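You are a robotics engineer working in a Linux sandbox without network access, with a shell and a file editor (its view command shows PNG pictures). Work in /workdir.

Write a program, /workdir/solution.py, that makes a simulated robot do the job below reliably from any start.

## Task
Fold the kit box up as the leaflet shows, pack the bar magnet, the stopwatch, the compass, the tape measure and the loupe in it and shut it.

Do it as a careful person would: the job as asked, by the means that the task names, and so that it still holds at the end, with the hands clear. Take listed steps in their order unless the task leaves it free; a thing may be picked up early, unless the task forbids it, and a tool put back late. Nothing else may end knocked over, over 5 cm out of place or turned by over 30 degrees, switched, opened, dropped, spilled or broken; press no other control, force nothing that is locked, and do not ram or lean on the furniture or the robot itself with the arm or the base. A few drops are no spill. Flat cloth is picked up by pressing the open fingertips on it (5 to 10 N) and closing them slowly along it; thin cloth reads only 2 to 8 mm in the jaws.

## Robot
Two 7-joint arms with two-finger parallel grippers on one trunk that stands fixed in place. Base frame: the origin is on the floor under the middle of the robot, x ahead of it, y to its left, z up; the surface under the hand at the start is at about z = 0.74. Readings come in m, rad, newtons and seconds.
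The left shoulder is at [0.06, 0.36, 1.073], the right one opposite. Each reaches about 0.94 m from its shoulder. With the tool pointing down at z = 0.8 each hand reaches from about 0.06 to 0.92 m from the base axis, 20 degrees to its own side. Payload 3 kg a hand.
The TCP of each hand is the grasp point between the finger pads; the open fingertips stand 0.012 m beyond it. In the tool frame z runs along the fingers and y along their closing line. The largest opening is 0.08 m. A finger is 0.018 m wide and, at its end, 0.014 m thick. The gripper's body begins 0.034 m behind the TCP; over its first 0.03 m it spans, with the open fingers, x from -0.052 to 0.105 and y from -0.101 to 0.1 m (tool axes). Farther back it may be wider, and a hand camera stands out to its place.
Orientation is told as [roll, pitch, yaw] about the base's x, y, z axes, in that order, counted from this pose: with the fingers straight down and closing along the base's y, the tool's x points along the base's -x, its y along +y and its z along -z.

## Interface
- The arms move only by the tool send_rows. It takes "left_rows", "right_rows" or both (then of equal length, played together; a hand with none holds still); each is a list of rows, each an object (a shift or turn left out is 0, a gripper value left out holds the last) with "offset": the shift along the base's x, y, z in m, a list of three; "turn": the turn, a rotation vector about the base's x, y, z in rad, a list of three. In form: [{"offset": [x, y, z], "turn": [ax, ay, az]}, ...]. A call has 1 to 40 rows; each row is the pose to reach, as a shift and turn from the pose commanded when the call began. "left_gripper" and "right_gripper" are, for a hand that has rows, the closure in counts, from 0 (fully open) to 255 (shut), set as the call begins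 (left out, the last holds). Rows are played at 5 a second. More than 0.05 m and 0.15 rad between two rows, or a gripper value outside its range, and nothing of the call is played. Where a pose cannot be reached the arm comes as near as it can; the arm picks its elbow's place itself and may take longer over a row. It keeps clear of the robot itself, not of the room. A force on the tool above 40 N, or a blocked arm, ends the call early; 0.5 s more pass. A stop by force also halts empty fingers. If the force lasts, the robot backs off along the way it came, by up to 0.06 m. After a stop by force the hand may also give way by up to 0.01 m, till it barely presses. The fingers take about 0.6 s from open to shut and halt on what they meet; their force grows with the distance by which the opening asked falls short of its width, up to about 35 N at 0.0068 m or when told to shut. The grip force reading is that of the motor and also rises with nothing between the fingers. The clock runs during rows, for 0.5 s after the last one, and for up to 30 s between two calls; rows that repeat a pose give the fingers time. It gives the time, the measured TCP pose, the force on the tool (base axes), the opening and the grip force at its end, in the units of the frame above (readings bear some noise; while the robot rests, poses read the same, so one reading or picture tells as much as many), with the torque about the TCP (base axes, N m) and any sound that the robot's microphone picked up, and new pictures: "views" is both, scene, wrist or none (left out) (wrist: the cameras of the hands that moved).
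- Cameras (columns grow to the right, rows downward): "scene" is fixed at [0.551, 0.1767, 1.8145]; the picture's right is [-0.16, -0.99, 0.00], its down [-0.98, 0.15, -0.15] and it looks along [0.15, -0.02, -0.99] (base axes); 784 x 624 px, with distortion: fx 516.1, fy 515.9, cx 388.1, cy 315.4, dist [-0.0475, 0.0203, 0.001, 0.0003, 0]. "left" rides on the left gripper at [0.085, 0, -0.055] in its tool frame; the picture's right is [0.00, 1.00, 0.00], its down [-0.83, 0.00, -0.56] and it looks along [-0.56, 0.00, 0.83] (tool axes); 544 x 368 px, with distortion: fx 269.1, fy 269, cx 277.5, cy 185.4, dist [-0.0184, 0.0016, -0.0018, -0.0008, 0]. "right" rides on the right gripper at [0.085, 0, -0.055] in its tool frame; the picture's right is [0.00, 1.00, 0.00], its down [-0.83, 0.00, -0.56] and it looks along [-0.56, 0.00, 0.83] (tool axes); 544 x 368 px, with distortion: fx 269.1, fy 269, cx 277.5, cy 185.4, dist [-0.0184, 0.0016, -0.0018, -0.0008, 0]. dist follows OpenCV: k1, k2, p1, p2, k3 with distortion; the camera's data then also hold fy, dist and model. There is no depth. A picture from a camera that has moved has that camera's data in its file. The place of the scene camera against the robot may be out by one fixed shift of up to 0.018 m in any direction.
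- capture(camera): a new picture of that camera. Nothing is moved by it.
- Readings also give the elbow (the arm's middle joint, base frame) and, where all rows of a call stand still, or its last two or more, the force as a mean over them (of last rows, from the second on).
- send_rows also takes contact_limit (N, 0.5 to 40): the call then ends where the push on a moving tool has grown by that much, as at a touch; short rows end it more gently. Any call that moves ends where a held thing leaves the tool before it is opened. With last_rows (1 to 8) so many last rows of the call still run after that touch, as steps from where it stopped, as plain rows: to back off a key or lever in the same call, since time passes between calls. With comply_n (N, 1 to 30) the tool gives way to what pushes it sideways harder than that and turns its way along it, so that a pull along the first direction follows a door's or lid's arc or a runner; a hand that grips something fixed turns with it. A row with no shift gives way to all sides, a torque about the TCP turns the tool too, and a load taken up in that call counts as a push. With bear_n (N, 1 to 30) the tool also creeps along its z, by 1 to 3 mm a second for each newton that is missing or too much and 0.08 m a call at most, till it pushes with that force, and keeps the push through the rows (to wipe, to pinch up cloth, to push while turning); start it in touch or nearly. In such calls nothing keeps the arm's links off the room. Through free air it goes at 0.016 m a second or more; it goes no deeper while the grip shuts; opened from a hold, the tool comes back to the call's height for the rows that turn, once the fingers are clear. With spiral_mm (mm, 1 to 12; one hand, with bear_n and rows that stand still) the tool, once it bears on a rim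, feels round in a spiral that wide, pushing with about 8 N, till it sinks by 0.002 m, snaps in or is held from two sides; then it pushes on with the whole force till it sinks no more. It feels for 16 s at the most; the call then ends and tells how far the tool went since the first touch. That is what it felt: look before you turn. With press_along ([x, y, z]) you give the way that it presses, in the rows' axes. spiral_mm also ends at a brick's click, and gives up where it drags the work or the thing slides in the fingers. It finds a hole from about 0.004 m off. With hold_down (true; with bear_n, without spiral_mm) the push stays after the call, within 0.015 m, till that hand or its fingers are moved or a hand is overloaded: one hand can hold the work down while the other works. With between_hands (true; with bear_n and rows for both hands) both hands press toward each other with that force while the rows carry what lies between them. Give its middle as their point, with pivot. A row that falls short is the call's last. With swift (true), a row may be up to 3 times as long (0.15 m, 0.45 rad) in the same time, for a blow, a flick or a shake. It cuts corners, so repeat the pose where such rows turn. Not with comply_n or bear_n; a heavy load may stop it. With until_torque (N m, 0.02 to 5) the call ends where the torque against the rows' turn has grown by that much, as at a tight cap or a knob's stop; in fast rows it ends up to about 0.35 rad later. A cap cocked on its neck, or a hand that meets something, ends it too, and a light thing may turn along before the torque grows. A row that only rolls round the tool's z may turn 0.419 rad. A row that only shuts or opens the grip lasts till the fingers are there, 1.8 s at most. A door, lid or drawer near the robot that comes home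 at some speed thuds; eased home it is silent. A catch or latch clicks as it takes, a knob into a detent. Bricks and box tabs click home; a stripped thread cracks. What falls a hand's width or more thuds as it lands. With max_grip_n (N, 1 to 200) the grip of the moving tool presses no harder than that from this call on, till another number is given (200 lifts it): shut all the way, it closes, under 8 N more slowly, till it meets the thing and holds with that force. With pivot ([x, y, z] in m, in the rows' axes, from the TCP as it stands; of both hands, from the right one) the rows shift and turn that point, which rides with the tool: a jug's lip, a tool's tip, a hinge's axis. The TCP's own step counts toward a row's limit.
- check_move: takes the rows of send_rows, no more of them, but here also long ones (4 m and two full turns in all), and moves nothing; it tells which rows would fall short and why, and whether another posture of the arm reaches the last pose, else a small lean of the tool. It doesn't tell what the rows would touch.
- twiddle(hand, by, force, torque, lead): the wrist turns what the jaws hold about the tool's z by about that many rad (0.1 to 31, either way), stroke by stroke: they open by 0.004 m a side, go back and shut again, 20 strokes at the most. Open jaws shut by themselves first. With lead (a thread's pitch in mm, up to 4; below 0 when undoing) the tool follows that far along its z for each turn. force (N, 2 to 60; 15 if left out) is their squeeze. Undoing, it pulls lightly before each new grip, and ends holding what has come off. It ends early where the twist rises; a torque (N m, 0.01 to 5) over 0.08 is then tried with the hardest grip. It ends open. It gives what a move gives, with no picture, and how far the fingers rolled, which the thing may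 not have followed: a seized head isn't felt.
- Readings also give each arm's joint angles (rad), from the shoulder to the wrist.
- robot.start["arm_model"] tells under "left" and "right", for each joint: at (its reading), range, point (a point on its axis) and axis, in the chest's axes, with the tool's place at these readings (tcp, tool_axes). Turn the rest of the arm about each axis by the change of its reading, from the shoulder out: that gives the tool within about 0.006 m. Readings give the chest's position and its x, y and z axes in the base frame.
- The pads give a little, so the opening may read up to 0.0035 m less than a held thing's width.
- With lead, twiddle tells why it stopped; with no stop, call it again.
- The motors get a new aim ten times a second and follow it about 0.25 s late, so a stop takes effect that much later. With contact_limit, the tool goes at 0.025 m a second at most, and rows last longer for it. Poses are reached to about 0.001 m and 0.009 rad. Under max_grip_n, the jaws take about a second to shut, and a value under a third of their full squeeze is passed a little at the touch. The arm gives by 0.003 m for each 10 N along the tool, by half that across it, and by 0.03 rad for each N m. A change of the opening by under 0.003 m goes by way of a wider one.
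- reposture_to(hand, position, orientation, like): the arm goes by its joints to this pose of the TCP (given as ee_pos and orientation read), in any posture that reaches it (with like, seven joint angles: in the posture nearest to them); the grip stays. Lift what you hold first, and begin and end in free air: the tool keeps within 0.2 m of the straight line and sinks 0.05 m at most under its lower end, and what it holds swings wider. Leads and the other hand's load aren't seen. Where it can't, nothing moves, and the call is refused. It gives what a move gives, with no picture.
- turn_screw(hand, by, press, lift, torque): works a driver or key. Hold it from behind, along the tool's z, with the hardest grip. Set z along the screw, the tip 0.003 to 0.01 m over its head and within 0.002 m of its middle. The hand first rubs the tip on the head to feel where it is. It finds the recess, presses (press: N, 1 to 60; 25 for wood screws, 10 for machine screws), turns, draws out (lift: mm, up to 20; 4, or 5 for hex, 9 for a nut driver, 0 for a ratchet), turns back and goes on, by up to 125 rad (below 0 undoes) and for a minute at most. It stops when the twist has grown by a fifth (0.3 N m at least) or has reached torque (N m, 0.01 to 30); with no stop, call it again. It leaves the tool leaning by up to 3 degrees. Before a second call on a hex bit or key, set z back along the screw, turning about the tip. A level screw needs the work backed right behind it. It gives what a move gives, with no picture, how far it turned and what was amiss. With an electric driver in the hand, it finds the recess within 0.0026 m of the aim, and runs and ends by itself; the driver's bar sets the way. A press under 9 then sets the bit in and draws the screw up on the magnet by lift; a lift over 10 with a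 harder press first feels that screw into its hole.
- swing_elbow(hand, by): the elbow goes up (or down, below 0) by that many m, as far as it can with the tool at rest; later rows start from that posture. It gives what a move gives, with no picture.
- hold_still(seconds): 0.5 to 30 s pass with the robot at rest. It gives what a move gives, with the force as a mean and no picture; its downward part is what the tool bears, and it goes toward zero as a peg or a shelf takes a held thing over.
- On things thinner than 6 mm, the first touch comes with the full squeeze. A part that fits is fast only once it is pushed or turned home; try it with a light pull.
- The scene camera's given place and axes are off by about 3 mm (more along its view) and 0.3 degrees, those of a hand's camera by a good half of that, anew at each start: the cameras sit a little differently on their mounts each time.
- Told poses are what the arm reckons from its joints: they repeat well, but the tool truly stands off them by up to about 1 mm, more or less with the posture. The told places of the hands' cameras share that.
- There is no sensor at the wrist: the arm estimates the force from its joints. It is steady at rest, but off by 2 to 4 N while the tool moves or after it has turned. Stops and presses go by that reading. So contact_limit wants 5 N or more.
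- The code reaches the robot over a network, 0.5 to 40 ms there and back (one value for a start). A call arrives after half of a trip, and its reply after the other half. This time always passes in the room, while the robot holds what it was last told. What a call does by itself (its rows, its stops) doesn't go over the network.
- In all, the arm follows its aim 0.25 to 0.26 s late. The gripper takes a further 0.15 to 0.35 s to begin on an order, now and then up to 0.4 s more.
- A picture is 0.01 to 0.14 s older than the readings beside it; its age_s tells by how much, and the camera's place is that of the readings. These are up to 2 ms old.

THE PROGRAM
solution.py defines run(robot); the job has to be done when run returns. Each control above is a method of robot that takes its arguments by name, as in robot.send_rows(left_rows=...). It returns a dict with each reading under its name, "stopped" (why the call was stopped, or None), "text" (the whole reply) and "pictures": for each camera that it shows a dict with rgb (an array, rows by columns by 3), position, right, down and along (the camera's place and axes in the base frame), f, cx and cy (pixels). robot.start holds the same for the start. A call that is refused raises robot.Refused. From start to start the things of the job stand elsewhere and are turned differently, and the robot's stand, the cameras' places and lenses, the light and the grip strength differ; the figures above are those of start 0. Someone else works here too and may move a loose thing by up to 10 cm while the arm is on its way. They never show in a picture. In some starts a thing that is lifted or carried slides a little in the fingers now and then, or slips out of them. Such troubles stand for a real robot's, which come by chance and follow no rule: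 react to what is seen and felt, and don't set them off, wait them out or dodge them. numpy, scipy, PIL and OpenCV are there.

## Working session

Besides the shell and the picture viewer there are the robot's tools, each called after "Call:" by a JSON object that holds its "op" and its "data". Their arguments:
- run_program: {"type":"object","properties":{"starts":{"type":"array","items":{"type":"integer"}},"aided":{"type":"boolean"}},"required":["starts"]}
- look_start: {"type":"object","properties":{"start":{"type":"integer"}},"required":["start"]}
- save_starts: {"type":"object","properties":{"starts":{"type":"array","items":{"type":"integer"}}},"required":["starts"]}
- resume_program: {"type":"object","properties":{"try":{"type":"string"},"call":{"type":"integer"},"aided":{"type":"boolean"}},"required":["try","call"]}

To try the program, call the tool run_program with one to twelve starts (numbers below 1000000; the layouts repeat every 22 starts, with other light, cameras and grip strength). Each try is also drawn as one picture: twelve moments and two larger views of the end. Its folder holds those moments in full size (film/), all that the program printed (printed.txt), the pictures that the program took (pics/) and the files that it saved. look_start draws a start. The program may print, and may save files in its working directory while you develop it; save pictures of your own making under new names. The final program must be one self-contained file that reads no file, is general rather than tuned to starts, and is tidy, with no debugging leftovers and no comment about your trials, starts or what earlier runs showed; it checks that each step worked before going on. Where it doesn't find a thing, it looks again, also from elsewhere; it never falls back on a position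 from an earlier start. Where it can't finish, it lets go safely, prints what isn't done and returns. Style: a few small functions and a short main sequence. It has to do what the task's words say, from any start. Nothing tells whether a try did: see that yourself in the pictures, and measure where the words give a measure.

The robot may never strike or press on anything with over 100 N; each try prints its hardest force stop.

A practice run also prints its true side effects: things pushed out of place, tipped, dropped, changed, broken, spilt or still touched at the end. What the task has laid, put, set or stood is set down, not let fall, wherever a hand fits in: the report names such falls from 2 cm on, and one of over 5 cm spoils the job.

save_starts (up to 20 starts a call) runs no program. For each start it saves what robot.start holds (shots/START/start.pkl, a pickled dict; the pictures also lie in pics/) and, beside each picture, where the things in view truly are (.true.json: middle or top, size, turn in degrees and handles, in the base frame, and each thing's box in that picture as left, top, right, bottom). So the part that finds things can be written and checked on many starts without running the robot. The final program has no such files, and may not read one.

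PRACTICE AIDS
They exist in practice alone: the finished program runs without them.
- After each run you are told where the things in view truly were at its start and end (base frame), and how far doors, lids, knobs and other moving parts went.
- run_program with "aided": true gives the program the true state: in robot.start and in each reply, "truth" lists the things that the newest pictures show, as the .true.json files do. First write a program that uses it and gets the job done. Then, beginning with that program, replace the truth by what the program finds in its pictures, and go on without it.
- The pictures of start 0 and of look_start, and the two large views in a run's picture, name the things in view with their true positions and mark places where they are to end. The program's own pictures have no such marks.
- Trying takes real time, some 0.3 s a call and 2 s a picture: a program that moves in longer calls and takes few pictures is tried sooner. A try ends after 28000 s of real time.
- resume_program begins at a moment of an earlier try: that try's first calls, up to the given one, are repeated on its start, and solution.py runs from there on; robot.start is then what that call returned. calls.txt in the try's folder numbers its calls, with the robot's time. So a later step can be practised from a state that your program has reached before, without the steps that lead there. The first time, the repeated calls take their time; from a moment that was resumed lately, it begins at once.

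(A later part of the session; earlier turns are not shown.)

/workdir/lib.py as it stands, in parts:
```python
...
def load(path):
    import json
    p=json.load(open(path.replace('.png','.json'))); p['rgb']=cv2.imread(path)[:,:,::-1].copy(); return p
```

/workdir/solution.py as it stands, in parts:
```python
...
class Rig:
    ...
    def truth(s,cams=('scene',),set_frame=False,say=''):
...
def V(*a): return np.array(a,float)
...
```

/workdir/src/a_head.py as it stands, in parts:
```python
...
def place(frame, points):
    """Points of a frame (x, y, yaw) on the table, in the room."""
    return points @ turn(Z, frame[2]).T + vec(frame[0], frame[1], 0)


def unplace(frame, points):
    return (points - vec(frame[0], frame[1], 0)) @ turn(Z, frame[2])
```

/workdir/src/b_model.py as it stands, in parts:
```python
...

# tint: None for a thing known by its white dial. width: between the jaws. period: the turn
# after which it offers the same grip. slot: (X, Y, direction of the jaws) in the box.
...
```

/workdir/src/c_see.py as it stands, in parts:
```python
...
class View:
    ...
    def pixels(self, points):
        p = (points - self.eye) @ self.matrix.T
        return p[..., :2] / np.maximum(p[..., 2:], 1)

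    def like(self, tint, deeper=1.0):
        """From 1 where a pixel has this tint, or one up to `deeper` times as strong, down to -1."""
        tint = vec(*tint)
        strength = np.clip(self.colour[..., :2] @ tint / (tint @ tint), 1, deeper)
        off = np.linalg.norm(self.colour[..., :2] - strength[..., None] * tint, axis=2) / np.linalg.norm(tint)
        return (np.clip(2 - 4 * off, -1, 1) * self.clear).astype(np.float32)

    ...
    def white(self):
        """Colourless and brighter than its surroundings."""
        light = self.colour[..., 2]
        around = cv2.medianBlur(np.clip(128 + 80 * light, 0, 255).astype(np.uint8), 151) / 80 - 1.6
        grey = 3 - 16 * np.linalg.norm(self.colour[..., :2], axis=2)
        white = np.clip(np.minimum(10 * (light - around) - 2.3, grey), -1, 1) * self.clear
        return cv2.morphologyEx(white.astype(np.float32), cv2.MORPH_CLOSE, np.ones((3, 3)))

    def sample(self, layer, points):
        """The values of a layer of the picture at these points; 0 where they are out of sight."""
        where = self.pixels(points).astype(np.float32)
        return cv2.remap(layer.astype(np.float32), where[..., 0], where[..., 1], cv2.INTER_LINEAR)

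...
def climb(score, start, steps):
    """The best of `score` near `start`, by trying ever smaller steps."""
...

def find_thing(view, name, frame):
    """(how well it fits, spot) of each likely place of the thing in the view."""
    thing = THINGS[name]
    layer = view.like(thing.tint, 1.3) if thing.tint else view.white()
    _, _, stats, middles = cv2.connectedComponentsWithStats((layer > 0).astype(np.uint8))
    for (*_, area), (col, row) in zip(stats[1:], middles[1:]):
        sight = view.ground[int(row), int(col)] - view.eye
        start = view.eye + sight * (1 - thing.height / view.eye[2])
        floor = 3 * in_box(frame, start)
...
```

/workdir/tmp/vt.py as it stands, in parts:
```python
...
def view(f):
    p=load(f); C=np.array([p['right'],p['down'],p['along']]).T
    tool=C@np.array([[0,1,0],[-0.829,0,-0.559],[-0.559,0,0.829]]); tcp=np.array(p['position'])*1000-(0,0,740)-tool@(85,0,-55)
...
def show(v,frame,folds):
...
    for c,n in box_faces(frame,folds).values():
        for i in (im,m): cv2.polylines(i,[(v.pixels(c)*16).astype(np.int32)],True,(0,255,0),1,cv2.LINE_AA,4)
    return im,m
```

```bash
cd /workdir && cat tmp/e_shut.py; echo ------; cat e1.py; echo ------; cat tmp/t2.py tmp/vt.py tmp/tr.py; echo -----; cat sheet.py; cat kin.py; ls runs; for r in 025 026 027 028 029 030; do ls runs/${r}_start0; done
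```

```text
RLID=tool(0,rx=32)
def on_lid(a,bw=90,x=0,R=RLID):
    u=lambda d:V(0,-np.cos(np.radians(d)),np.sin(np.radians(d)))
    H=V(x,-81.5,2.5)+51.3*u(bw); n=u(a-90)
    if a<58: return (H+152.8*u(a)+1.5*n+16*R[:,2]-54*R[:,1],R)
    d=np.interp(a,(58,80,112,148),(137,130,130,91))
    p=H+d*u(a)+1.5*n-54*R[:,1]
    if a>=148:
        y=-83.5+80*R[1,1]; e=np.radians(180-a)
        p=V(x,y,53.8+(y+81.5)*np.tan(e)+1.5/np.cos(e))-40*R[:,1]
    return (p,R)
RT=tool(-90,rx=-35)
def tuck(y,z): return (V(0,y,z)+9*RT[:,0]*np.sign(RT[1,0]),RT)
def run(robot):
    g=Rig(robot); g.truth(('scene',),True)
    p,R=on_lid(30,30); p=p+(0,-20,0)
    g.move(left=(V(0,260,130),RT),right=[(p+(0,0,150),R),(p,R)],right_gripper=0,left_gripper=0,say='start')
    g.move(right=[on_lid(a,a) for a in range(30,91,5)],step=20,say='up'); g.truth(('left',))
    g.move(right=[on_lid(a) for a in range(93,153,3)]+[on_lid(152)],step=10,say='152'); g.truth(('left','scene'))
    g.move(left=[tuck(110,110),tuck(82,108)],step=20,say='near',views='both'); g.truth((None,))
    g.move(left=[tuck(72,104),tuck(58,97)],step=3,say='pushed',views='both'); g.truth((None,))
    g.move(left=[tuck(64,70)],right=[on_lid(165)],step=3,say='165',views='both'); g.truth((None,))
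    g.move(left=[tuck(67,70)],right=[on_lid(168)],step=1.5,say='168',views='both'); g.truth((None,))
    g.move(left=[tuck(76,72),tuck(130,90)],step=10,say='off',views='both'); g.truth((None,))
    g.move(right=[on_lid(180)],step=1.5,say='180',views='both'); g.truth((None,'left'))
    g.r.hold_still(seconds=6)
    p,R=g.aim('right'); g.move(right=[(p+(0,-4,4),R),(p+(0,-20,40),R),(p+(0,-60,120),R)],step=8); g.truth(('scene','left'))
    g.r.hold_still(seconds=20); g.truth(('scene','left'))
------
import pickle
def run(robot):
    g=Rig(robot); g.o=V(0,0,TABLE); data=[]
    def shot(tag,hands):
        for h in hands:
            o=robot.capture(camera=h); data.append((tag,h,o['pictures'][h],g.last[h+'_ee_pos'],g.last[h+'_orientation'],o.get('truth')))
    g.move(left=(V(590,250,340),tool()),right=(V(590,-250,340),tool()),say='survey'); shot('survey',HANDS)
    print(g.last['left_joint angles'],g.last['right_joint angles'])
    T=dict(g.truth(('scene','left','right')))
    b=V(*T['kit box']['centre'])*1000
    g.move(left=(V(b[0],b[1]+130,220),tool(ry=15)),right=(V(b[0],b[1]-250,220),tool(ry=15)),say='blank'); shot('blank',HANDS)
    for a,c in (('compass','loupe'),('bar magnet',None),('tape measure','stopwatch')):
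        mv={}
        for h,n in (('left',a),('right',c)):
            if n and n in T:
                p=V(*T[n]['centre'])*1000; far=np.hypot(p[0]-60,abs(p[1])-360)>785
                R=tool(-90 if h=='left' else 90,ry=-22*far)
                mv[h]=(V(p[0],p[1],10)-R[:,2]*65,R)
        g.move(**{h:[(p+(0,0,60),R),(p,R)] for h,(p,R) in mv.items()},say=a); shot(a,list(mv))
    T2=g.truth(('scene','left','right'))
    print({n:np.round((V(*T2[n]['centre'])-T[n]['centre'])*1000) for n in T2 if n in T and np.linalg.norm(V(*T2[n]['centre'])-T[n]['centre'])>0.003})
    pickle.dump(data,open('data.pkl','wb'))
------
from vt import *
import time
def err(n,sp,T):
    t=T[n]; d=sp[:2]-np.array(t['centre'][:2])*1000; per={'bar magnet':180,'loupe':90,'stopwatch':180}.get(n)
    return f"{d[0]:.0f},{d[1]:.0f}"+(f",{wrap(sp[2]-t['yaw']-90*(n=='bar magnet'),per):.0f}d" if per else '')
for s in range(101,109):
    T=truth(s); V=lambda f:view(f'/workdir/runs/035_start{s}/pics/{f}.png')
    vs=[V('002_left'),V('003_right')]; t0=time.time()
    e=find_edge(vs); fr,q=find_box(vs,e,{}); t1=time.time()
    print(s,e,fr-T['pose'],round(q,2),f'{t1-t0:.1f}s',' | '.join(n[:4]+' '+' '.join(f"{q:.2f}({err(n,sp,T)})" for v in vs for q,sp in find_thing(v,n,fr)) for n in THINGS),f'{time.time()-t1:.1f}s')
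    print('    close',' | '.join(n[:4]+' '+' '.join(f"{q:.2f}({err(n,sp,T)})" for q,sp in find_thing(V(f),n,fr)) for n,f in zip(THINGS,('015_left','018_right','012_left','017_left','013_right'))))
from tr import *
from lib import load
exec(''.join(open(f'/workdir/src/{n}.py').read() for n in ('a_head','b_model','c_see')))
np.set_printoptions(precision=1,suppress=True,linewidth=200)
def view(f):
    p=load(f); C=np.array([p['right'],p['down'],p['along']]).T
    tool=C@np.array([[0,1,0],[-0.829,0,-0.559],[-0.559,0,0.829]]); tcp=np.array(p['position'])*1000-(0,0,740)-tool@(85,0,-55)
    v=View(p,(tcp+12*tool[:,2],tool),np.zeros(3)); v.rgb=cv2.undistort(p['rgb'],np.array([[p['f'],0,p['cx']],[0,p['fy'],p['cy']],[0,0,1]]),np.array(p['dist'],float)); return v
def show(v,frame,folds):
    im=v.rgb[:,:,::-1].copy(); m=np.repeat(((v.card(520)+1)*127).astype(np.uint8)[...,None],3,2)
    for c,n in box_faces(frame,folds).values():
        for i in (im,m): cv2.polylines(i,[(v.pixels(c)*16).astype(np.int32)],True,(0,255,0),1,cv2.LINE_AA,4)
    return im,m
import json,glob,sys
sys.path.insert(0,'/workdir')
import numpy as np
def truth(s):
    T={}
    for f in glob.glob(f'/workdir/shots/{s%22}/pics/*.true.json'):
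        d=json.load(open(f))
        for t in (d['things'] if isinstance(d,dict) else d): T[t['name']]=t
    b=T['kit box']; yaw=b['yaw']%360-180
    for n in ('kit box lid flap','kit box lid'):
        if n in T: d=np.array(b['centre'])-T[n]['pivot']; yaw=np.degrees(np.arctan2(-d[0],d[1])); break
    T['pose']=np.array([b['centre'][0]*1000,b['centre'][1]*1000,yaw])
    return T
-----
import sys,glob,cv2,numpy as np
"""sheet.py run pattern1 pattern2 ... -> tmp/s.png ; pattern may end with @x0,y0,x1,y1"""
run=glob.glob(f'/workdir/runs/{sys.argv[1]}*')[0]
ims=[]
for p in sys.argv[2:]:
    crop=None
    if '@' in p: p,c=p.split('@'); crop=[int(v) for v in c.split(',')]
    for f in sorted(glob.glob(f'{run}/pics/{p}*.png')+glob.glob(f'{run}/film/{p}*.png')):
        im=cv2.imread(f)
        if crop: im=im[crop[1]:crop[3],crop[0]:crop[2]]
        s=min(480/im.shape[1],340/im.shape[0]); im=cv2.resize(im,None,fx=s,fy=s,interpolation=cv2.INTER_CUBIC if s>1 else cv2.INTER_AREA)
        c=np.zeros((340,480,3),np.uint8); c[:im.shape[0],:im.shape[1]]=im
        cv2.putText(c,f.split('/')[-1][:-4],(4,16),0,0.55,(0,255,255),2); ims.append(c)
n=min(3,len(ims)) if len(ims)!=4 else 2
while len(ims)%n: ims.append(ims[0]*0)
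cv2.imwrite('/workdir/tmp/s.png',np.vstack([np.hstack(ims[i:i+n]) for i in range(0,len(ims),n)]))
"""offline Panda model (world frame, m)"""
import numpy as np, pickle
from scipy.spatial.transform import Rotation as Rot
from scipy.optimize import least_squares
AM=pickle.load(open('/workdir/shots/0/start.pkl','rb'))['arm_model']
CH=np.array([0,0,1.073])
def rodr(a,t):
    Kx=np.array([[0,-a[2],a[1]],[a[2],0,-a[0]],[-a[1],a[0],0]])
    return np.eye(3)+np.sin(t)*Kx+(1-np.cos(t))*Kx@Kx
def fk(h,q):
    m=AM[h]; R=np.eye(3); t=np.zeros(3); pts=[]; axs=[]
    for i in range(7):
        a=np.array(m['axis'][i]); a/=np.linalg.norm(a); p=np.array(m['point'][i])
        pts.append(R@p+t+CH); axs.append(R@a)
        Ri=rodr(a,q[i]-m['at'][i]); t=t+R@(p-Ri@p); R=R@Ri
    return R@np.array(m['tcp'])+t+CH, R@np.array(m['tool_axes']).T, np.array(pts), np.array(axs)
def ik(h,p,R,q0=None,w=0.003):
    m=AM[h]; lo,hi=np.array(m['range']).T
    q0=np.array(m['at'] if q0 is None else q0)
    def f(q):
        P,Q,_,_=fk(h,q)
        return np.r_[(P-p)*10,Rot.from_matrix(Q@R.T).as_rotvec(),w*(q-q0)]
    r=least_squares(f,np.clip(q0,lo+1e-3,hi-1e-3),bounds=(lo,hi))
    return r.x,np.linalg.norm(r.fun[:3])*100,np.degrees(np.linalg.norm(r.fun[3:6]))
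003_start0
004_start0
005_start0
006_start0
007_start0
008_start0
009_start0
010_start0
011_start0
012_start0
013_start0
014_start0
015_start0
016_start0
017_start0
018_start0
019_start0
020_start0
021_start0
022_start0
023_start0
024_start0
025_start0
026_start0
027_start0
028_start0
029_start0
030_start0
031_start0
032_start0
033_start0
034_start0
035_start101
035_start102
035_start103
035_start104
035_start105
035_start106
035_start107
035_start108
calls.txt
film
film.png
pics
printed.txt
solution.py
calls.txt
film
film.png
pics
printed.txt
solution.py
calls.txt
film
film.png
pics
printed.txt
solution.py
calls.txt
film
film.png
pics
printed.txt
solution.py
calls.txt
film
film.png
pics
printed.txt
solution.py
calls.txt
film
film.png
pics
printed.txt
solution.py
```

View /workdir/start0/pics/000_scene.png

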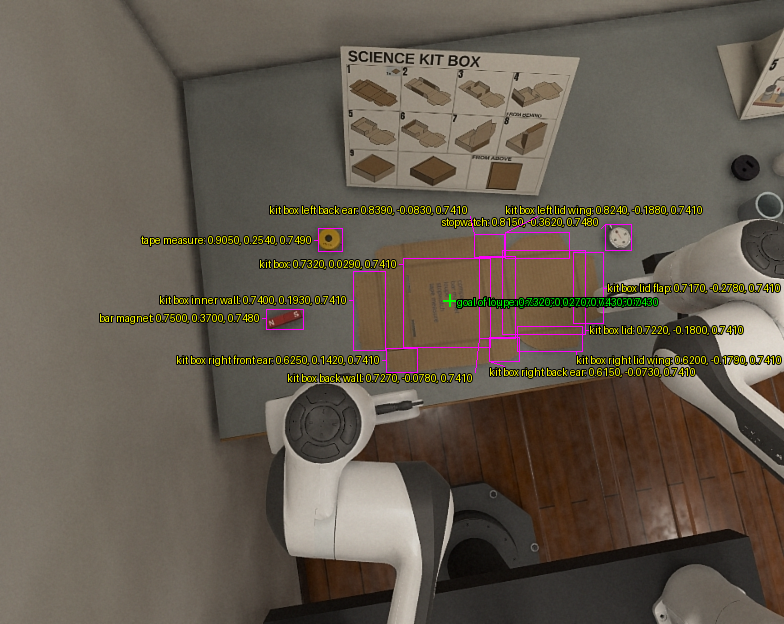

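```bash
cd /workdir && for r in 021 025 026 027 028 029 030 031; do echo "=== $r"; sed -n '/^def run/,$p' runs/${r}_start0/solution.py | head -30; done
```

```text
=== 021
def run(robot):
    g=Rig(robot); g.truth(('scene','left'),True)
    far_side(g); both_sides(g)
=== 025
def run(robot):
    g=Rig(robot); g.truth(('scene','left'),True)
    ears(g); print('EARS END',g.n); front(g); print('FRONT END',g.n); inner(g)
=== 026
def run(robot):
    g=Rig(robot); g.truth(('scene',),True)
    g.move(right=(V(-30,-120,70),tool(90,rx=22)),say='look'); g.truth(('right',))
    for z in (16,12):
        p,R=g.aim('left')
        g.move(left=[(p,R)]*3,left_gripper=counts(26))
        g.move(left=[(V(p[0],p[1],z),R)],step=4)
        g.move(left=[g.aim('left')]*8,left_gripper=255,say=f'z{z}'); g.truth(('right',))
        print([l for l in g.last['text'].split('\n') if 'grip' in l or 'sound' in l])
=== 027
def run(robot):
    g=Rig(robot); g.truth(('right',),True); g.say('start')
    p,R=g.aim('left')
    g.move(left=[(p,R)]*5,left_gripper=255,max_grip_n=14,say='light'); g.truth(('right',))
    g.move(left=[(p-(0,0,5),R)],step=0.7,say='down'); g.truth(('right',))
    g.move(left=[g.aim('left')]*5,left_gripper=counts(30),max_grip_n=200,say='open'); g.truth(('right',))
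    lift(g,'left',130); g.truth(('scene','left','right'),True)
=== 028
def run(robot):
    g=Rig(robot); g.truth(('left',),True); g.say('start')
    R=tool(0)
    g.move(left=[(V(30,77,75),R)]*4,left_gripper=255)
    g.move(left=(V(30,77,60),R),step=10)
    g.move(left=(V(30,77,45),R),contact_limit=5,step=0.8,say='touch')
    for F in (12,28):
        g.move(left=[g.aim('left')]*8,bear_n=F,press_along=DOWN,say=f'F{F}'); g.truth(('right',))
    print(g.last.keys()); 
    lift(g,'left',60); g.truth(('right',))
    g.move(right=(V(20,-215,200),tool(0,ry=-12)),left=(V(0,200,150),R)); g.truth(('right',))
=== 029
def run(robot):
    g=Rig(robot); g.truth(('scene',),True)
    wings(g)
=== 030
def run(robot):
    g=Rig(robot); g.truth(('scene',),True)
    g.dirty['left']=True
    p,R=g.aim('left'); g.move(left=(p+(-16,0,0),R),step=4,bear_n=22,press_along=DOWN,hold_down=True); g.truth(('scene','right'),True)
    flap(g); print('FLAP END',g.n); grip_front(g); raise_lid(g)
=== 031
def run(robot):
    g=Rig(robot); g.truth(('scene',),True)
    H=V(-66,-81.5,2.5); P=lambda a,**k: side_face(H,-Y,205,a,RFL,X,**k)
    g.move(right=[P(a,off=-1,s=18) for a in range(85,98,2)]+[P(97,off=-1,s=18)]*20,step=10); g.truth(('scene','left'))
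    g.move(right=[P(a,off=4,s=18) for a in range(95,44,-5)],step=20); lift(g,'right',80)
    g.move(left=[g.aim('left')]*3,left_gripper=counts(40)); lift(g,'left',200); g.move(left=(V(40,300,230),tool(0)),right=(V(0,-330,250),tool(45))); g.truth(('scene','left','right'),True)
    print('LID END',g.n); pack(g)
```

```bash
cd /workdir && for r in 021 026 027 028 029 030; do echo "=== $r"; cut -c1-200 runs/${r}_start0/printed.txt | head -60; done
```

```text
=== 021
   T  box [0.576, 0.04, 0.742] yaw -0.4 tilt 0 
7 rock: r [-32.1 -55.4   9. ] F[-2.2 -3.2 11.7] g79.9 e-0.27
   T  box [0.576, 0.04, 0.75] yaw -1.0 tilt 8 
9 under: l [91.7 34.9 22.6] F[ 0.8 -3.6  4. ] g79.9 e0.29
10 back: r [-30.2 -54.5   6.4] F[-4.5 -4.7 21.1] g79.7 e-0.30
   T  box [0.577, 0.041, 0.748] yaw -0.4 tilt 4 fS=18 fBE=3 BW=5
12 at45: l [80.3 32.8 41.9] F[-1.9 -2.3 -1.2] g79.9 e0.29
   T  box [0.577, 0.041, 0.747] yaw -0.4 tilt 4 fS=45 fBE=1 BW=4
14 at80: l [56.6 34.5 57.2] F[ 2.  -2.8 -1.2] g79.9 e0.30
   T  box [0.577, 0.042, 0.744] yaw -0.4 tilt 2 fS=83 fBE=-1 BW=2
   T  box [0.576, 0.041, 0.741] yaw 0.0 tilt 0 fS=39 fBE=-1
19 turned: r [  -1.4 -103.9   69.9] F[-7.   2.6 -1.4] g79.9 e-0.25
23 far: l [22.1 34.6 49.2] F[ 0.7 -3.1  4. ] g79.9 e0.30
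   T  box [0.576, 0.043, 0.741] yaw 0.4 tilt 0 fS=134 fBE=-1
   T  box [0.576, 0.043, 0.741] yaw 0.4 tilt 0 fS=78 fBE=-1
28 near over: l [-102.6   31.7  111. ] F[-3.  -2.9  4.7] g79.9 e0.27
29 near under: l [-102.8   31.7   -1.7] F[-3.5 -2.8  5.2] g79.9 e0.18
30 near: l [-20.8  34.4  48.1] F[-6.5 -4.5  7.5] g79.9 e0.25
   T  box [0.58, 0.043, 0.741] yaw -0.4 tilt 0 nS=130 fS=77 fBE=-1
   T  box [0.58, 0.043, 0.741] yaw -0.4 tilt 0 nS=75 fS=77 fBE=-1
=== 026
   T  box [0.579, 0.042, 0.741] yaw -1.3 tilt 0 nS=90 fS=90 nBE=90 fBE=88 FW=89 WT=94 IW=67
2 look: r [ -29.4 -121.8   70.8] F[ 5.3 -4.8  1.5] g50.4 e-0.38
   T  box [0.579, 0.042, 0.741] yaw -1.3 tilt 0 fS=90 nFE=90 nBE=90 fBE=88 FW=89 WT=94 IW=67
6 z16: l [38.7 73.7 17.3] F[ 2.8  4.  -1.5] g9.1 e0.26
   T  box [0.579, 0.037, 0.742] yaw -1.3 tilt 0 fS=88 nFE=90 nBE=89 fBE=88 FW=90 WT=73 IW=107
['left_gripper_force: 35.5', 'right_gripper_force: 0.1']
10 z12: l [38.2 73.8 11. ] F[ 2.7  2.6 -5.2] g9.1 e0.26
   T  box [0.579, 0.037, 0.742] yaw -1.3 tilt 0 fS=89 nFE=90 nBE=89 fBE=88 FW=90 WT=76 IW=105
['left_gripper_force: 35.1', 'right_gripper_force: 0.0']
=== 027
   T  box [0.579, 0.037, 0.742] yaw -1.3 tilt 0 fS=88 nFE=90 nBE=89 fBE=88 FW=90 WT=73 IW=107
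1 start: l [38.5 78.7 17.3] F[ 2.8  4.  -1.5] g9.1 e0.26 | r [ -29.6 -116.3   71.1] F[ 5.8 -3.1  2.1] g50.4 e-0.38
2 light: l [38.9 78.6 17.2] F[ 4.   3.5 -1.4] g9.4 e0.26
   T  box [0.579, 0.037, 0.742] yaw -0.9 tilt 0 fS=88 nFE=90 nBE=89 fBE=88 FW=90 WT=73 IW=107
4 down: l [38.9 78.6 17. ] F[-0.7  4.7  9.5] g9.4 e0.26
   T  box [0.579, 0.037, 0.741] yaw -0.9 tilt 0 fS=88 nFE=90 nBE=89 fBE=88 FW=90 WT=75 IW=106
6 open: l [38.8 78.8 17. ] F[ 3.7  2.5 -5.1] g30.2 e0.26
   T  box [0.579, 0.038, 0.742] yaw -0.9 tilt 0 fS=88 nFE=90 nBE=89 fBE=88 FW=90 WT=75 IW=104
   T  box [0.579, 0.038, 0.742] yaw -0.9 tilt 0 nS=88 nBE=89 fBE=88 FW=90 WT=75 IW=104
=== 028
   T  box [0.579, 0.038, 0.742] yaw -0.9 tilt 0 nS=88 nBE=89 fBE=88 FW=90 WT=75 IW=104
1 start: l [ 38.8  77.  140.1] F[ 2.4  3.7 -4.9] g30.2 e0.29 | r [ -30.7 -116.8   71.1] F[ 5.6 -2.8  3.1] g50.4 e-0.38
4 touch: l [30.1 77.8 56.3] F[-1.7  0.7  0.3] g0.0 e0.27
  ! 5 F12 ['heard: click, click']
5 F12: l [30.9 77.  55.6] F[-6.   1.1 12.3] g0.0 e0.27
   T  box [0.58, 0.038, 0.741] yaw -1.3 tilt 0 fS=89 nFE=90 nBE=89 fBE=88 FW=90 WT=81 IW=98
7 F28: l [31.1 76.2 54.9] F[-9.8  1.9 27.8] g0.0 e0.27
   T  box [0.58, 0.038, 0.741] yaw -1.3 tilt 0 fS=89 nFE=91 nBE=89 fBE=88 FW=90 WT=88 IW=91
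dict_keys(['stopped', 'text', 'time', 'left_ee_pos', 'left_orientation', 'left_wrist_force', 'left_mean force', 'left_moment', 'left_finger_gap', 'left_gripper_force', 'left_joint angles', 'left_elbow
   T  box [0.58, 0.038, 0.742] yaw -1.3 tilt 0 fS=89 nFE=90 nBE=89 fBE=88 FW=89 WT=88 IW=91
   T  box [0.58, 0.038, 0.742] yaw -1.2 tilt 0 fFE=90 fBE=88 FW=89 WT=88 IW=91
=== 029
   T  box [0.58, 0.038, 0.742] yaw -1.2 tilt 0 nFE=90 fBE=88 FW=89 WT=88 IW=91
4 over: l [ -35.8 -171.3   89.9] F[ 1.5  3.4 -5.4] g79.9 e0.21
8 rock: l [ -37.1 -172.4   12.3] F[-3.6  1.3 13.6] g79.9 e0.21
   T  box [0.579, 0.038, 0.751] yaw -1.0 tilt 9 nS=89 fS=89 nFE=90 nBE=97 fBE=88 IW=91
10 under: r [  76.6 -250.1   22.1] F[11.4 -3.8  7.1] g79.9 e-0.38
11 back: l [ -34.9 -172.5    9.3] F[-7.6  3.6 22.9] g79.7 e0.20
   T  box [0.58, 0.038, 0.742] yaw -1.0 tilt 0 nS=89 fS=89 nBE=96 fBE=88 IW=91 fW=32
13 far: r [  20.4 -249.2   38.2] F[10.3 -3.5  4.9] g79.9 e-0.39
   T  box [0.581, 0.037, 0.742] yaw -1.4 tilt 0 nS=89 fS=89 nBE=96 fBE=88 IW=91 fW=143
   T  box [0.581, 0.038, 0.741] yaw -1.4 tilt 0 nS=89 fS=89 nBE=93 fBE=88 IW=91 fW=84
25 near under: r [ -87.5 -246.1   -2.6] F[ 4.6 -3.2  4.3] g79.9 e-0.39
26 near: r [ -18.8 -249.8   37.1] F[ 1.9 -1.9  5.5] g79.9 e-0.37
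   T  box [0.582, 0.036, 0.742] yaw -0.8 tilt 0 nS=89 fS=89 nBE=90 fBE=88 IW=91 nW=142 fW=84
   T  box [0.582, 0.036, 0.742] yaw -0.8 tilt 0 nS=89 fS=89 nBE=90 fBE=88 nW=82 fW=84
=== 030
   T  box [0.582, 0.036, 0.742] yaw -0.8 tilt 0 nS=89 fS=89 nBE=90 fBE=88 nW=82 fW=84
   T  box [0.571, 0.038, 0.742] yaw -1.0 tilt 0 nS=89 fS=89 nBE=90 fBE=88 nW=82 fW=84
6 flap under: r [-107.2 -338.6  -19.9] F[ 4.8 -3.1  3.7] g79.9 e-0.49
7 flap: r [-106.9 -269.4   22.3] F[ 6.1 -5.3  5.2] g79.9 e-0.45
   T  box [0.571, 0.038, 0.742] yaw -1.3 tilt 0 nS=89 fS=89 nBE=90 fBE=88 nW=82 fW=84 FL=136
   T  box [0.567, 0.039, 0.741] yaw -1.3 tilt 0 nS=89 fS=89 nBE=90 fBE=88 nW=82 fW=84 FL=79
FLAP END 13
16 front held: l [29.9 77.6 29.4] F[-1.5 -2.6  4.6] g9.4 e0.26
17 lid under: r [-112.2 -301.9  -26.8] F[ 5.3 -3.3  3.2] g79.9 e-0.47
18 lid 20: r [-113.4 -275.1   52.7] F[ 6.4 -3.6  1.5] g79.9 e-0.44
   T  box [0.568, 0.038, 0.743] yaw -1.0 tilt 1 nS=89 fS=89 fBE=88 FW=90 WT=88 IW=93 LID=10 nW=82 FL=79
21 lid 50: r [-112.9 -218.4  136.9] F[ 3.3 -4.6  2.6] g79.9 e-0.38
   T  box [0.568, 0.038, 0.743] yaw -1.0 tilt 1 nS=89 fS=89 fBE=88 FW=90 WT=88 IW=93 LID=13 nW=82 FL=79
24 lid 83: r [-112.8 -113.2  185.1] F[ 5.5 -2.7  3.6] g79.9 e-0.34
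   T  box [0.568, 0.039, 0.743] yaw -1.0 tilt 1 nS=89 fS=89 fBE=88 FW=90 WT=88 IW=93 LID=12 nW=82 FL=79
```

```bash
cd /workdir && python3 - <<'E'
import cv2,numpy as np,pickle
rows=[]
for s in (101,104,107):
    rows.append(np.hstack([cv2.imread(f'runs/035_start{s}/pics/{f}.png') for f in ('002_left','003_right','013_right')]))
cv2.imwrite('tmp/s.png',np.vstack(rows))
for s in range(0,22,3):
    d=pickle.load(open(f'shots/{s}/start.pkl','rb')); print(s,d['chest position'],d['left_ee_pos'],d['right_ee_pos'],d['left_orientation'])
E
```

```text
0 [0.0, 0.0001, 1.073] [0.5445, 0.2439, 1.0638] [0.6449, -0.2476, 1.0148] [0.002, -0.002, 0.0]
3 [-0.0001, 0.0001, 1.0728] [0.5209, 0.3136, 0.9907] [0.5801, -0.2609, 1.0709] [-0.002, 0.0, -0.002]
6 [-0.0001, 0.0, 1.073] [0.5414, 0.3224, 1.034] [0.5985, -0.1537, 1.0226] [0.0, 0.0, 0.0]
9 [-0.0, -0.0001, 1.0729] [0.5427, 0.355, 1.0197] [0.6578, -0.1363, 1.009] [0.0, 0.0, 0.0]
12 [-0.0001, 0.0001, 1.073] [0.4985, 0.3146, 1.0576] [0.5879, -0.161, 0.9952] [0.0, 0.0, 0.0]
15 [0.0, 0.0, 1.0731] [0.5048, 0.3096, 1.062] [0.5164, -0.1327, 1.0463] [0.0, 0.002, 0.0]
18 [0.0001, 0.0, 1.0732] [0.4902, 0.2587, 1.0703] [0.6223, -0.1893, 1.0462] [0.0, 0.0, 0.0]
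21 [0.0001, -0.0001, 1.0732] [0.5707, 0.2984, 0.9772] [0.5885, -0.182, 1.0115] [0.0, -0.002, 0.0]
```

View /workdir/tmp/s.png

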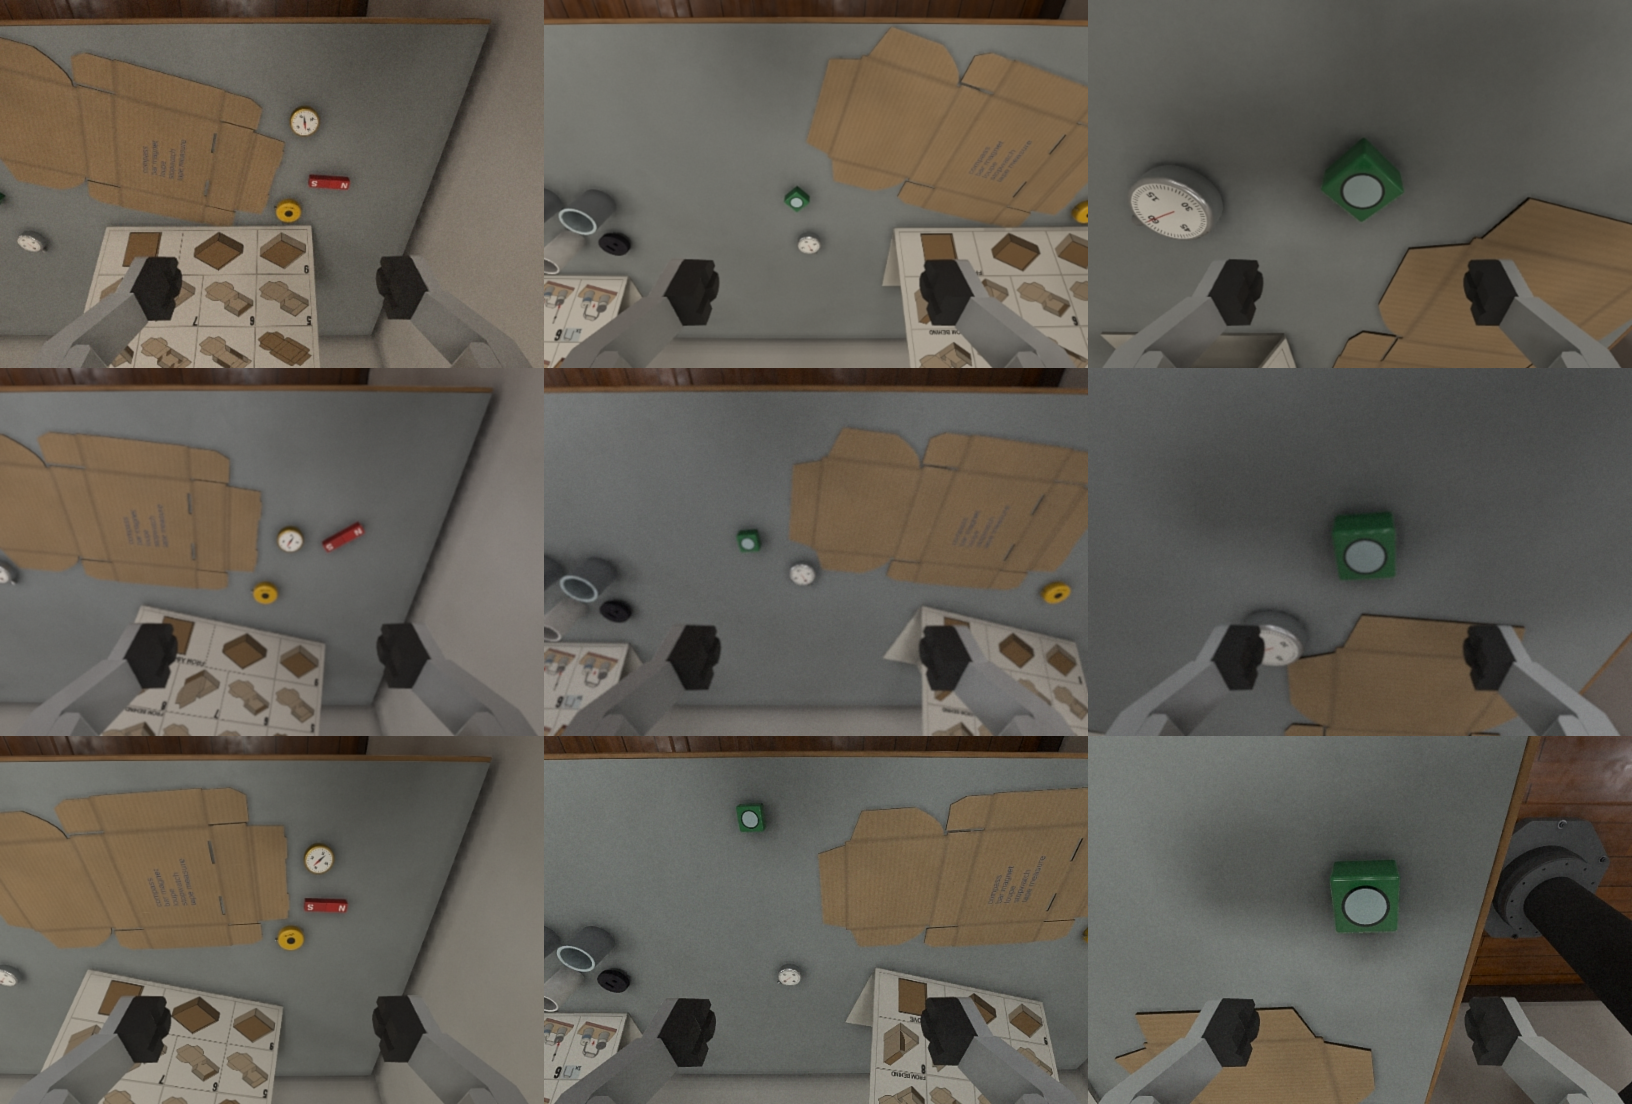

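```bash
cd /workdir
cat > tmp/t3.py <<'E'
from vt import *
for s in range(101,108):
    T=truth(s); V=lambda f:view(f'/workdir/runs/035_start{s}/pics/{f}.png')
    out=[]
    for n,fs in (('compass',('002_left','012_left')),('stopwatch',('002_left','003_right','018_right'))):
        for f in fs:
            v=V(f); c=np.array(T[n]['centre'])*1000; 
            w=v.white()
            def cover(at,r): return v.cover([place(vec(*at,0),np.array([r*ray(a)+16*Z for a in range(0,360,15)]))])
            best=max(((climb(lambda at: w.ravel()@cover(at,r).ravel(),c[:2],[1,1]),r) for r in range(17,25)),key=lambda x:x[0][1])
            (at,sc),r=best
            if sc<20: out.append('-'); continue
            dial=np.array([[place(vec(*at,0),rr*ray(a)+16*Z) for rr in range(14,28)] for a in range(0,360,3)])
            b=v.sample(v.colour[...,1],dial); 
            out.append(f"{n[:4]} r{r} {sc/cover(at,r).sum():.2f} min{np.median(b[:,5:12].min(1)):.2f} q{np.percentile(b[:,5:12].min(1),25):.2f} mid{b[:,0].mean():.2f}")
    print(s,' | '.join(out))
E
cd tmp && python3 t3.py
```

```text
101 comp r19 0.88 min-0.22 q-0.43 mid-0.01 | comp r18 0.74 min-0.65 q-0.97 mid-0.02 | stop r21 0.92 min0.00 q-0.00 mid-0.00 | stop r21 0.94 min-0.01 q-0.02 mid-0.02 | stop r22 0.76 min-0.03 q-0.04 mid-0.03
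102 comp r18 0.87 min-0.36 q-0.50 mid-0.01 | comp r19 0.70 min-0.73 q-0.94 mid-0.02 | - | stop r21 0.95 min-0.01 q-0.01 mid-0.02 | stop r23 0.80 min-0.02 q-0.03 mid-0.02
103 comp r19 0.85 min-0.27 q-0.45 mid-0.01 | comp r19 0.75 min-0.72 q-0.90 mid-0.02 | stop r22 0.88 min0.00 q-0.01 mid-0.00 | stop r21 0.94 min-0.02 q-0.02 mid-0.02 | stop r24 0.80 min-0.03 q-0.03 mid-0.03
104 comp r19 0.95 min-0.12 q-0.38 mid-0.02 | comp r19 0.73 min-0.55 q-0.90 mid-0.03 | stop r19 0.89 min0.00 q-0.01 mid-0.00 | stop r21 0.93 min-0.02 q-0.02 mid-0.02 | stop r22 0.91 min-0.03 q-0.03 mid-0.03
105 comp r19 0.88 min-0.29 q-0.37 mid-0.01 | comp r19 0.75 min-0.64 q-0.92 mid-0.02 | - | stop r21 0.92 min-0.01 q-0.01 mid-0.02 | stop r22 0.86 min-0.02 q-0.02 mid-0.02
106 comp r18 0.89 min-0.24 q-0.48 mid-0.01 | comp r19 0.69 min-0.68 q-0.96 mid-0.02 | - | stop r21 0.95 min-0.01 q-0.02 mid-0.02 | stop r23 0.74 min-0.03 q-0.03 mid-0.03
107 comp r19 0.92 min-0.25 q-0.48 mid-0.01 | comp r19 0.73 min-0.69 q-0.94 mid-0.02 | stop r23 0.95 min0.00 q-0.00 mid-0.00 | stop r21 0.93 min-0.01 q-0.02 mid-0.02 | stop r23 0.75 min-0.03 q-0.03 mid-0.03
```

```bash
cd /workdir && python3 - <<'E'
import cv2,numpy as np
rows=[]
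for s in (101,103,105):
    rows.append(np.hstack([cv2.resize(cv2.imread(f'runs/035_start{s}/pics/{f}.png')[90:290,170:390],None,fx=1.5,fy=1.5,interpolation=cv2.INTER_CUBIC) for f in ('012_left','018_right','017_left','015_left')]))
cv2.imwrite('tmp/s.png',np.vstack(rows))
E
```

```text
(no output)
```

View /workdir/tmp/s.png

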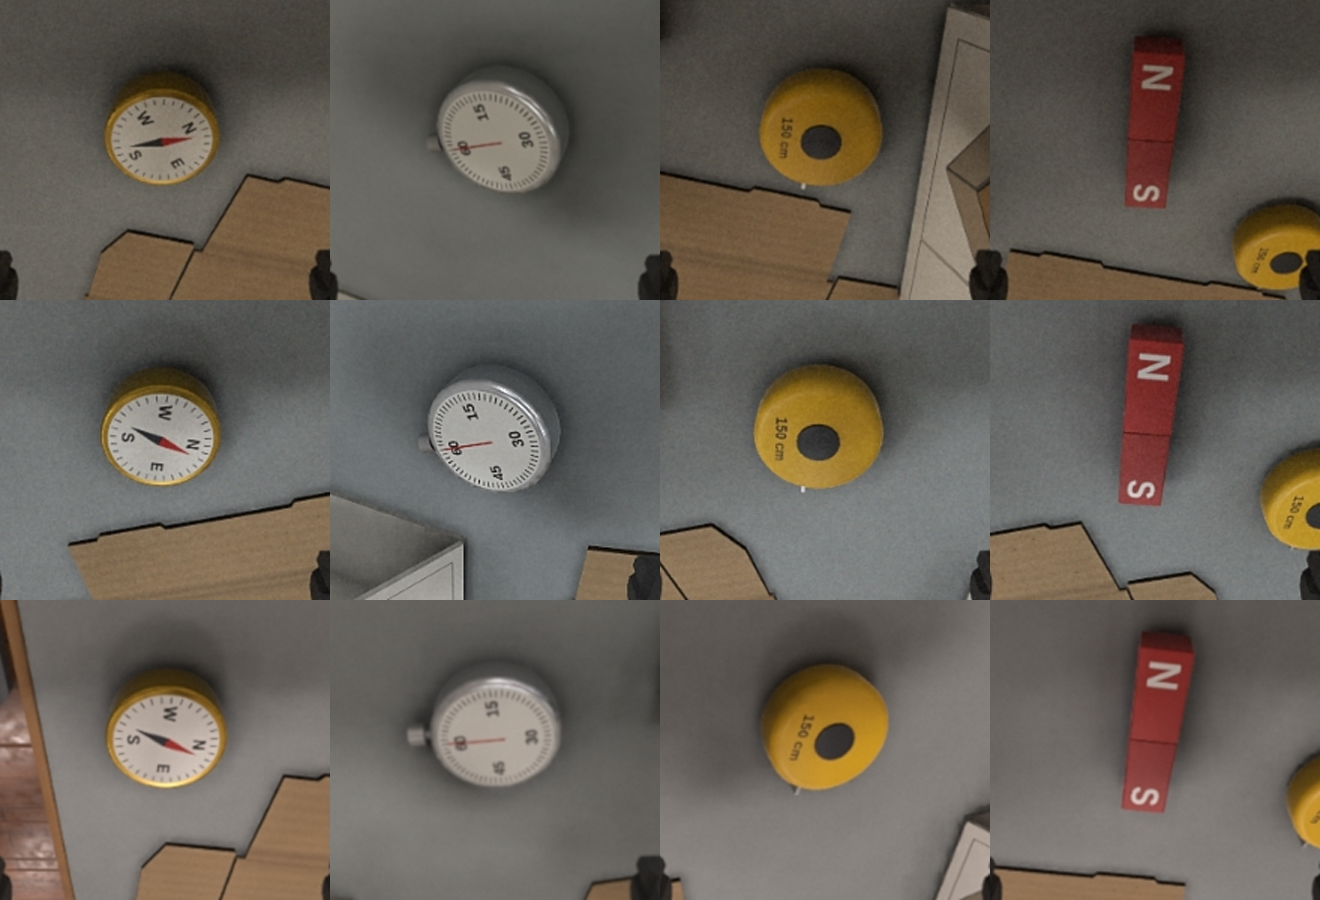

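```bash
cd /workdir && python3 - <<'E'
import re
s=open('src/b_model.py').read()
i=s.index('# tint: None')
s=s[:i]+'''# tint: None for a thing known by its white dial. A thing's spot is (x, y, direction of its
# width). grips: directions of the jaws, counted from there. slot: its spot in the box.
Thing = namedtuple('Thing', 'tint width length height grips slot')
ANY_WAY = range(-90, 90, 15)
THINGS = {
    'bar magnet': Thing((0.99, -0.06), 18, 72, 16, [0], (-48, -36, 31)),
    'stopwatch': Thing(None, 50, None, 17, range(-45, 46, 15), (6, -5, 82)),
    'compass': Thing(None, 45, None, 17, ANY_WAY, (52, 23, 97)),
    'tape measure': Thing((0.25, -1.24), 48, None, 18, ANY_WAY, (-33, 37, 17)),
    'loupe': Thing((-0.5, -0.34), 34, 34, 22, [0, 90], (41, -51, 1))}
CROWN = np.array([(x, -y, 0) for x in (-4, 4) for y in (28, 34)])


def rim(name, inset=0):
    """Points round the foot of a thing, about its own middle."""
    thing = THINGS[name]
    if thing.length is None:
        return np.array([ray(a) * (thing.width / 2 - inset) for a in range(0, 360, 15)])
    corners = np.array([(1, 1, 0), (-1, 1, 0), (-1, -1, 0), (1, -1, 0)]) * (thing.width / 2, thing.length / 2, 0)
    return np.linspace(corners, np.roll(corners, 1, 0), 6, endpoint=False).reshape(-1, 3)


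def footprint(name):
    return np.r_[rim(name), CROWN] if name == 'stopwatch' else rim(name)


def in_box(frame, spot):
    return bool(np.all(np.abs(unplace(frame, vec(*spot[:2], 0))) < 76))


'''
open('src/b_model.py','w').write(s)
s=open('src/c_see.py').read()
i=s.index('def find_thing(view')
s=s[:i]+'''def thing_cover(view, name, spot, floor):
    """The pixels that show a thing's tint, or its dial."""
    thing = THINGS[name]
    if thing.tint is None:
        return view.cover([place(spot, rim(name, inset=3.5) + (floor + thing.height - 1) * Z)])
    return view.cover([place(spot, np.r_[rim(name), rim(name) + thing.height * Z] + floor * Z)])


def read_dial(view, spot, floor):
    """Whose dial lies at this spot, by the brass round it, and the way in which its red hand points."""
    dial = place((*spot[:2], 0), np.array([[r * ray(a) + (floor + 16) * Z for r in range(5, 26)] for a in range(0, 360, 3)]))
    red, blue = (view.sample(view.colour[..., i], dial) for i in (0, 1))
    brass = np.percentile((-blue - 1.3 * red)[:, 14:].max(1), 70) > 0.12
    return 'compass' if brass else 'stopwatch', 3 * red[:, :12].mean(1).argmax()


def sightings(view, name, frame):
    """(how well it fits, spot) for each patch of the view that may be this thing."""
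    thing = THINGS[name]
    layer = view.like(thing.tint, 1.3) if thing.tint else view.white()
    for patch in cv2.findContours((layer > 0).astype(np.uint8), cv2.RETR_LIST, cv2.CHAIN_APPROX_NONE)[0]:
        hull = cv2.convexHull(patch)
        col, row = patch[:, 0].mean(0).astype(int)
        x, y, _ = view.eye + (view.ground[row, col] - view.eye) * (1 - thing.height / view.eye[2])
        if cv2.contourArea(hull) < 60 or abs(y) > 560 or not 480 < x < 1080:
            continue
        floor = 3 * in_box(frame, (x, y))
        size = thing_cover(view, name, (x, y, 0), floor).sum()
        if not 0.4 * size < cv2.contourArea(hull) < 1.6 * size:
            continue
        filled = cv2.fillConvexPoly(layer.copy(), hull, 1).ravel()
        spot, _ = max((climb(lambda at: filled @ thing_cover(view, name, at, floor).ravel(), (x, y, a), [1, 1, 2])
                       for a in (range(0, 180, 30) if thing.length else [0])), key=lambda found: found[1])
        if thing.tint is None:
            owner, hand = read_dial(view, spot, floor)
            spot[2] = hand + 90
            if owner != name:
                continue
        mask = thing_cover(view, name, spot, floor)
        halo = cv2.dilate(mask, np.ones((3, 3)), iterations=3 + int(np.sqrt(size) / 6)) - cv2.dilate(mask, np.ones((5, 5)))
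        yield ((layer > 0) * mask).sum() / max(size, mask.sum()) - ((layer > 0) * halo).sum() / halo.sum(), spot


def find_things(views, frame, names):
    """name: spot of each of these things that the views show."""
    spots = {}
    for name in names:
        found = [pair for view in views for pair in sightings(view, name, frame) if pair[0] > 0.4]
        if found:
            spots[name] = max(found, key=lambda pair: pair[0])[1]
    return spots


'''
open('src/c_see.py','w').write(s)
s=open('tmp/t2.py').read().replace('find_thing(','sightings(')
open('tmp/t2.py','w').write(s.replace('range(101,109)','range(101,108)'))
E
cd tmp && python3 t2.py
```

```text
101 519.0 [-0.5 -0.5 -0.1] 0.97 1.5s bar  0.67(-5,-2,3d) | stop 0.93(-9,7,-4d) 0.06(121,526,-10d) 0.95(-6,-5,2d) | comp 0.96(-2,-1) | tape 0.72(-2,-0) | loup 0.57(-1,-1,9d) 0.5s
    close bar  0.69(-1,-1,1d) | stop 0.89(-5,-4,8d) | comp 0.81(-0,1) | tape 0.66(0,-2) | loup 0.62(1,0,-1d)
102 517.0 [-0.5 -2.  -0.3] 0.97 1.5s bar  0.70(1,-2,1d) | stop 0.95(-8,-1,5d) | comp 0.88(3,-3) | tape 0.75(1,-4) | loup 0.58(-1,-3,5d) 0.4s
    close bar  0.74(-2,-2,0d) | stop 0.16(173,105,-67d) 0.90(-4,-4,17d) | comp 0.84(-1,-3) | tape 0.72(-2,-4) | loup 0.58(1,-3,0d)
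103 516.0 [-3.  -1.  -0.5] 0.96 1.4s bar  0.72(-4,-1,-2d) | stop -0.11(150,178,-71d) 0.96(-10,-10,-2d) | comp 0.91(-3,-1) | tape 0.72(-2,-1) | loup 0.58(-2,-7,3d) 0.5s
    close bar  0.74(-2,3,-1d) | stop 0.86(-2,-3,10d) | comp 0.86(-1,2) | tape 0.74(-2,0) | loup 0.59(3,0,1d)
104 519.0 [-0.5  1.5 -0.4] 0.97 1.5s bar  0.65(-2,-1,0d) | stop 0.79(-77,555,-64d) 0.13(214,528,-46d) 0.96(-6,-2,-1d) | comp  | tape 0.70(-1,-1) 0.68(-2,-4) | loup 0.50(0,1,-4d) 0.4s
    close bar  0.75(-1,1,-2d) | stop 0.94(-5,-4,5d) | comp 0.84(-0,3) | tape 0.67(1,1) | loup 0.56(0,1,0d)
105 518.0 [-1.5 -2.   0. ] 0.98 1.5s bar  0.66(-1,1,0d) | stop 0.46(137,516,-33d) 0.95(-8,-5,0d) | comp 0.93(-1,2) | tape 0.71(-1,2) | loup 0.50(-2,-4,-8d) 0.4s
    close bar  0.74(1,1,0d) | stop 0.92(-3,-4,12d) | comp 0.87(1,1) | tape 0.73(2,-0) | loup 0.58(2,-1,-1d)
106 519.5 [0.5 1.  0.3] 0.97 1.5s bar  0.70(-2,0,0d) | stop 0.32(117,622,-45d) 0.94(-2,-1,-3d) | comp 0.89(-0,-1) | tape 0.72(-1,-2) | loup 0.60(3,-3,0d) 0.4s
    close bar  0.74(1,-1,1d) | stop 0.87(-4,-2,12d) | comp 0.83(1,1) | tape 0.66(-0,-0) | loup 0.63(2,1,0d)
107 518.0 [ 0.  -4.5 -0.4] 0.98 1.5s bar  0.67(2,-4,0d) | stop 0.65(0,-7,5d) 0.05(137,572,-16d) 0.28(123,138,-10d) 0.93(-5,-1,5d) | comp 0.98(2,-4) | tape 0.76(2,-5) | loup 0.57(-1,-5,3d) 0.5s
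    close bar  0.72(-3,0,0d) | stop 0.85(-3,-1,20d) | comp 0.85(-3,0) | tape 0.71(-3,-1) | loup 0.59(0,-14,-1d)
```

```bash
cd /workdir/tmp && cat > t4.py <<'E'
from vt import *
import pickle
d=pickle.load(open('/workdir/runs/035_start107/data.pkl','rb'))
for tag,h,p,pos,ori,tr in d:
    L=tr['things'] if isinstance(tr,dict) else tr
    print(tag,h,pos,[(t['name'],t['centre']) for t in L if t['name']=='loupe'])
print(truth(107)['loupe']['centre'])
ims=[]
for s in (101,103,105,107):
    T=truth(s); v=view(f'/workdir/runs/035_start{s}/pics/018_right.png')
    q,sp=max(sightings(v,'stopwatch',T['pose']),key=lambda x:x[0])
    im=v.rgb[:,:,::-1].copy(); m=np.repeat(((v.white()+1)*127).astype(np.uint8)[...,None],3,2)
    px=v.pixels(place(sp,rim('stopwatch',3.5)+16*Z)); c=px.mean(0).astype(int)
    col=[]
    for i in (im,m):
        i=cv2.resize(i[c[1]-60:c[1]+60,c[0]-60:c[0]+60],None,fx=3,fy=3,interpolation=cv2.INTER_CUBIC)
        cv2.polylines(i,[((px-c+60.33)*3*16).astype(np.int32)],True,(0,255,0),1,cv2.LINE_AA,4); col.append(i)
    ims.append(np.vstack(col))
cv2.imwrite('s.png',np.hstack(ims))
E
python3 t4.py
```

```text
Traceback (most recent call last):
  File "/workdir/tmp/t4.py", line 3, in <module>
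    d=pickle.load(open('/workdir/runs/035_start107/data.pkl','rb'))
                  ~~~~^^^^^^^^^^^^^^^^^^^^^^^^^^^^^^^^^^^^^^^^^^^^
FileNotFoundError: [Errno 2] No such file or directory: '/workdir/runs/035_start107/data.pkl'
```

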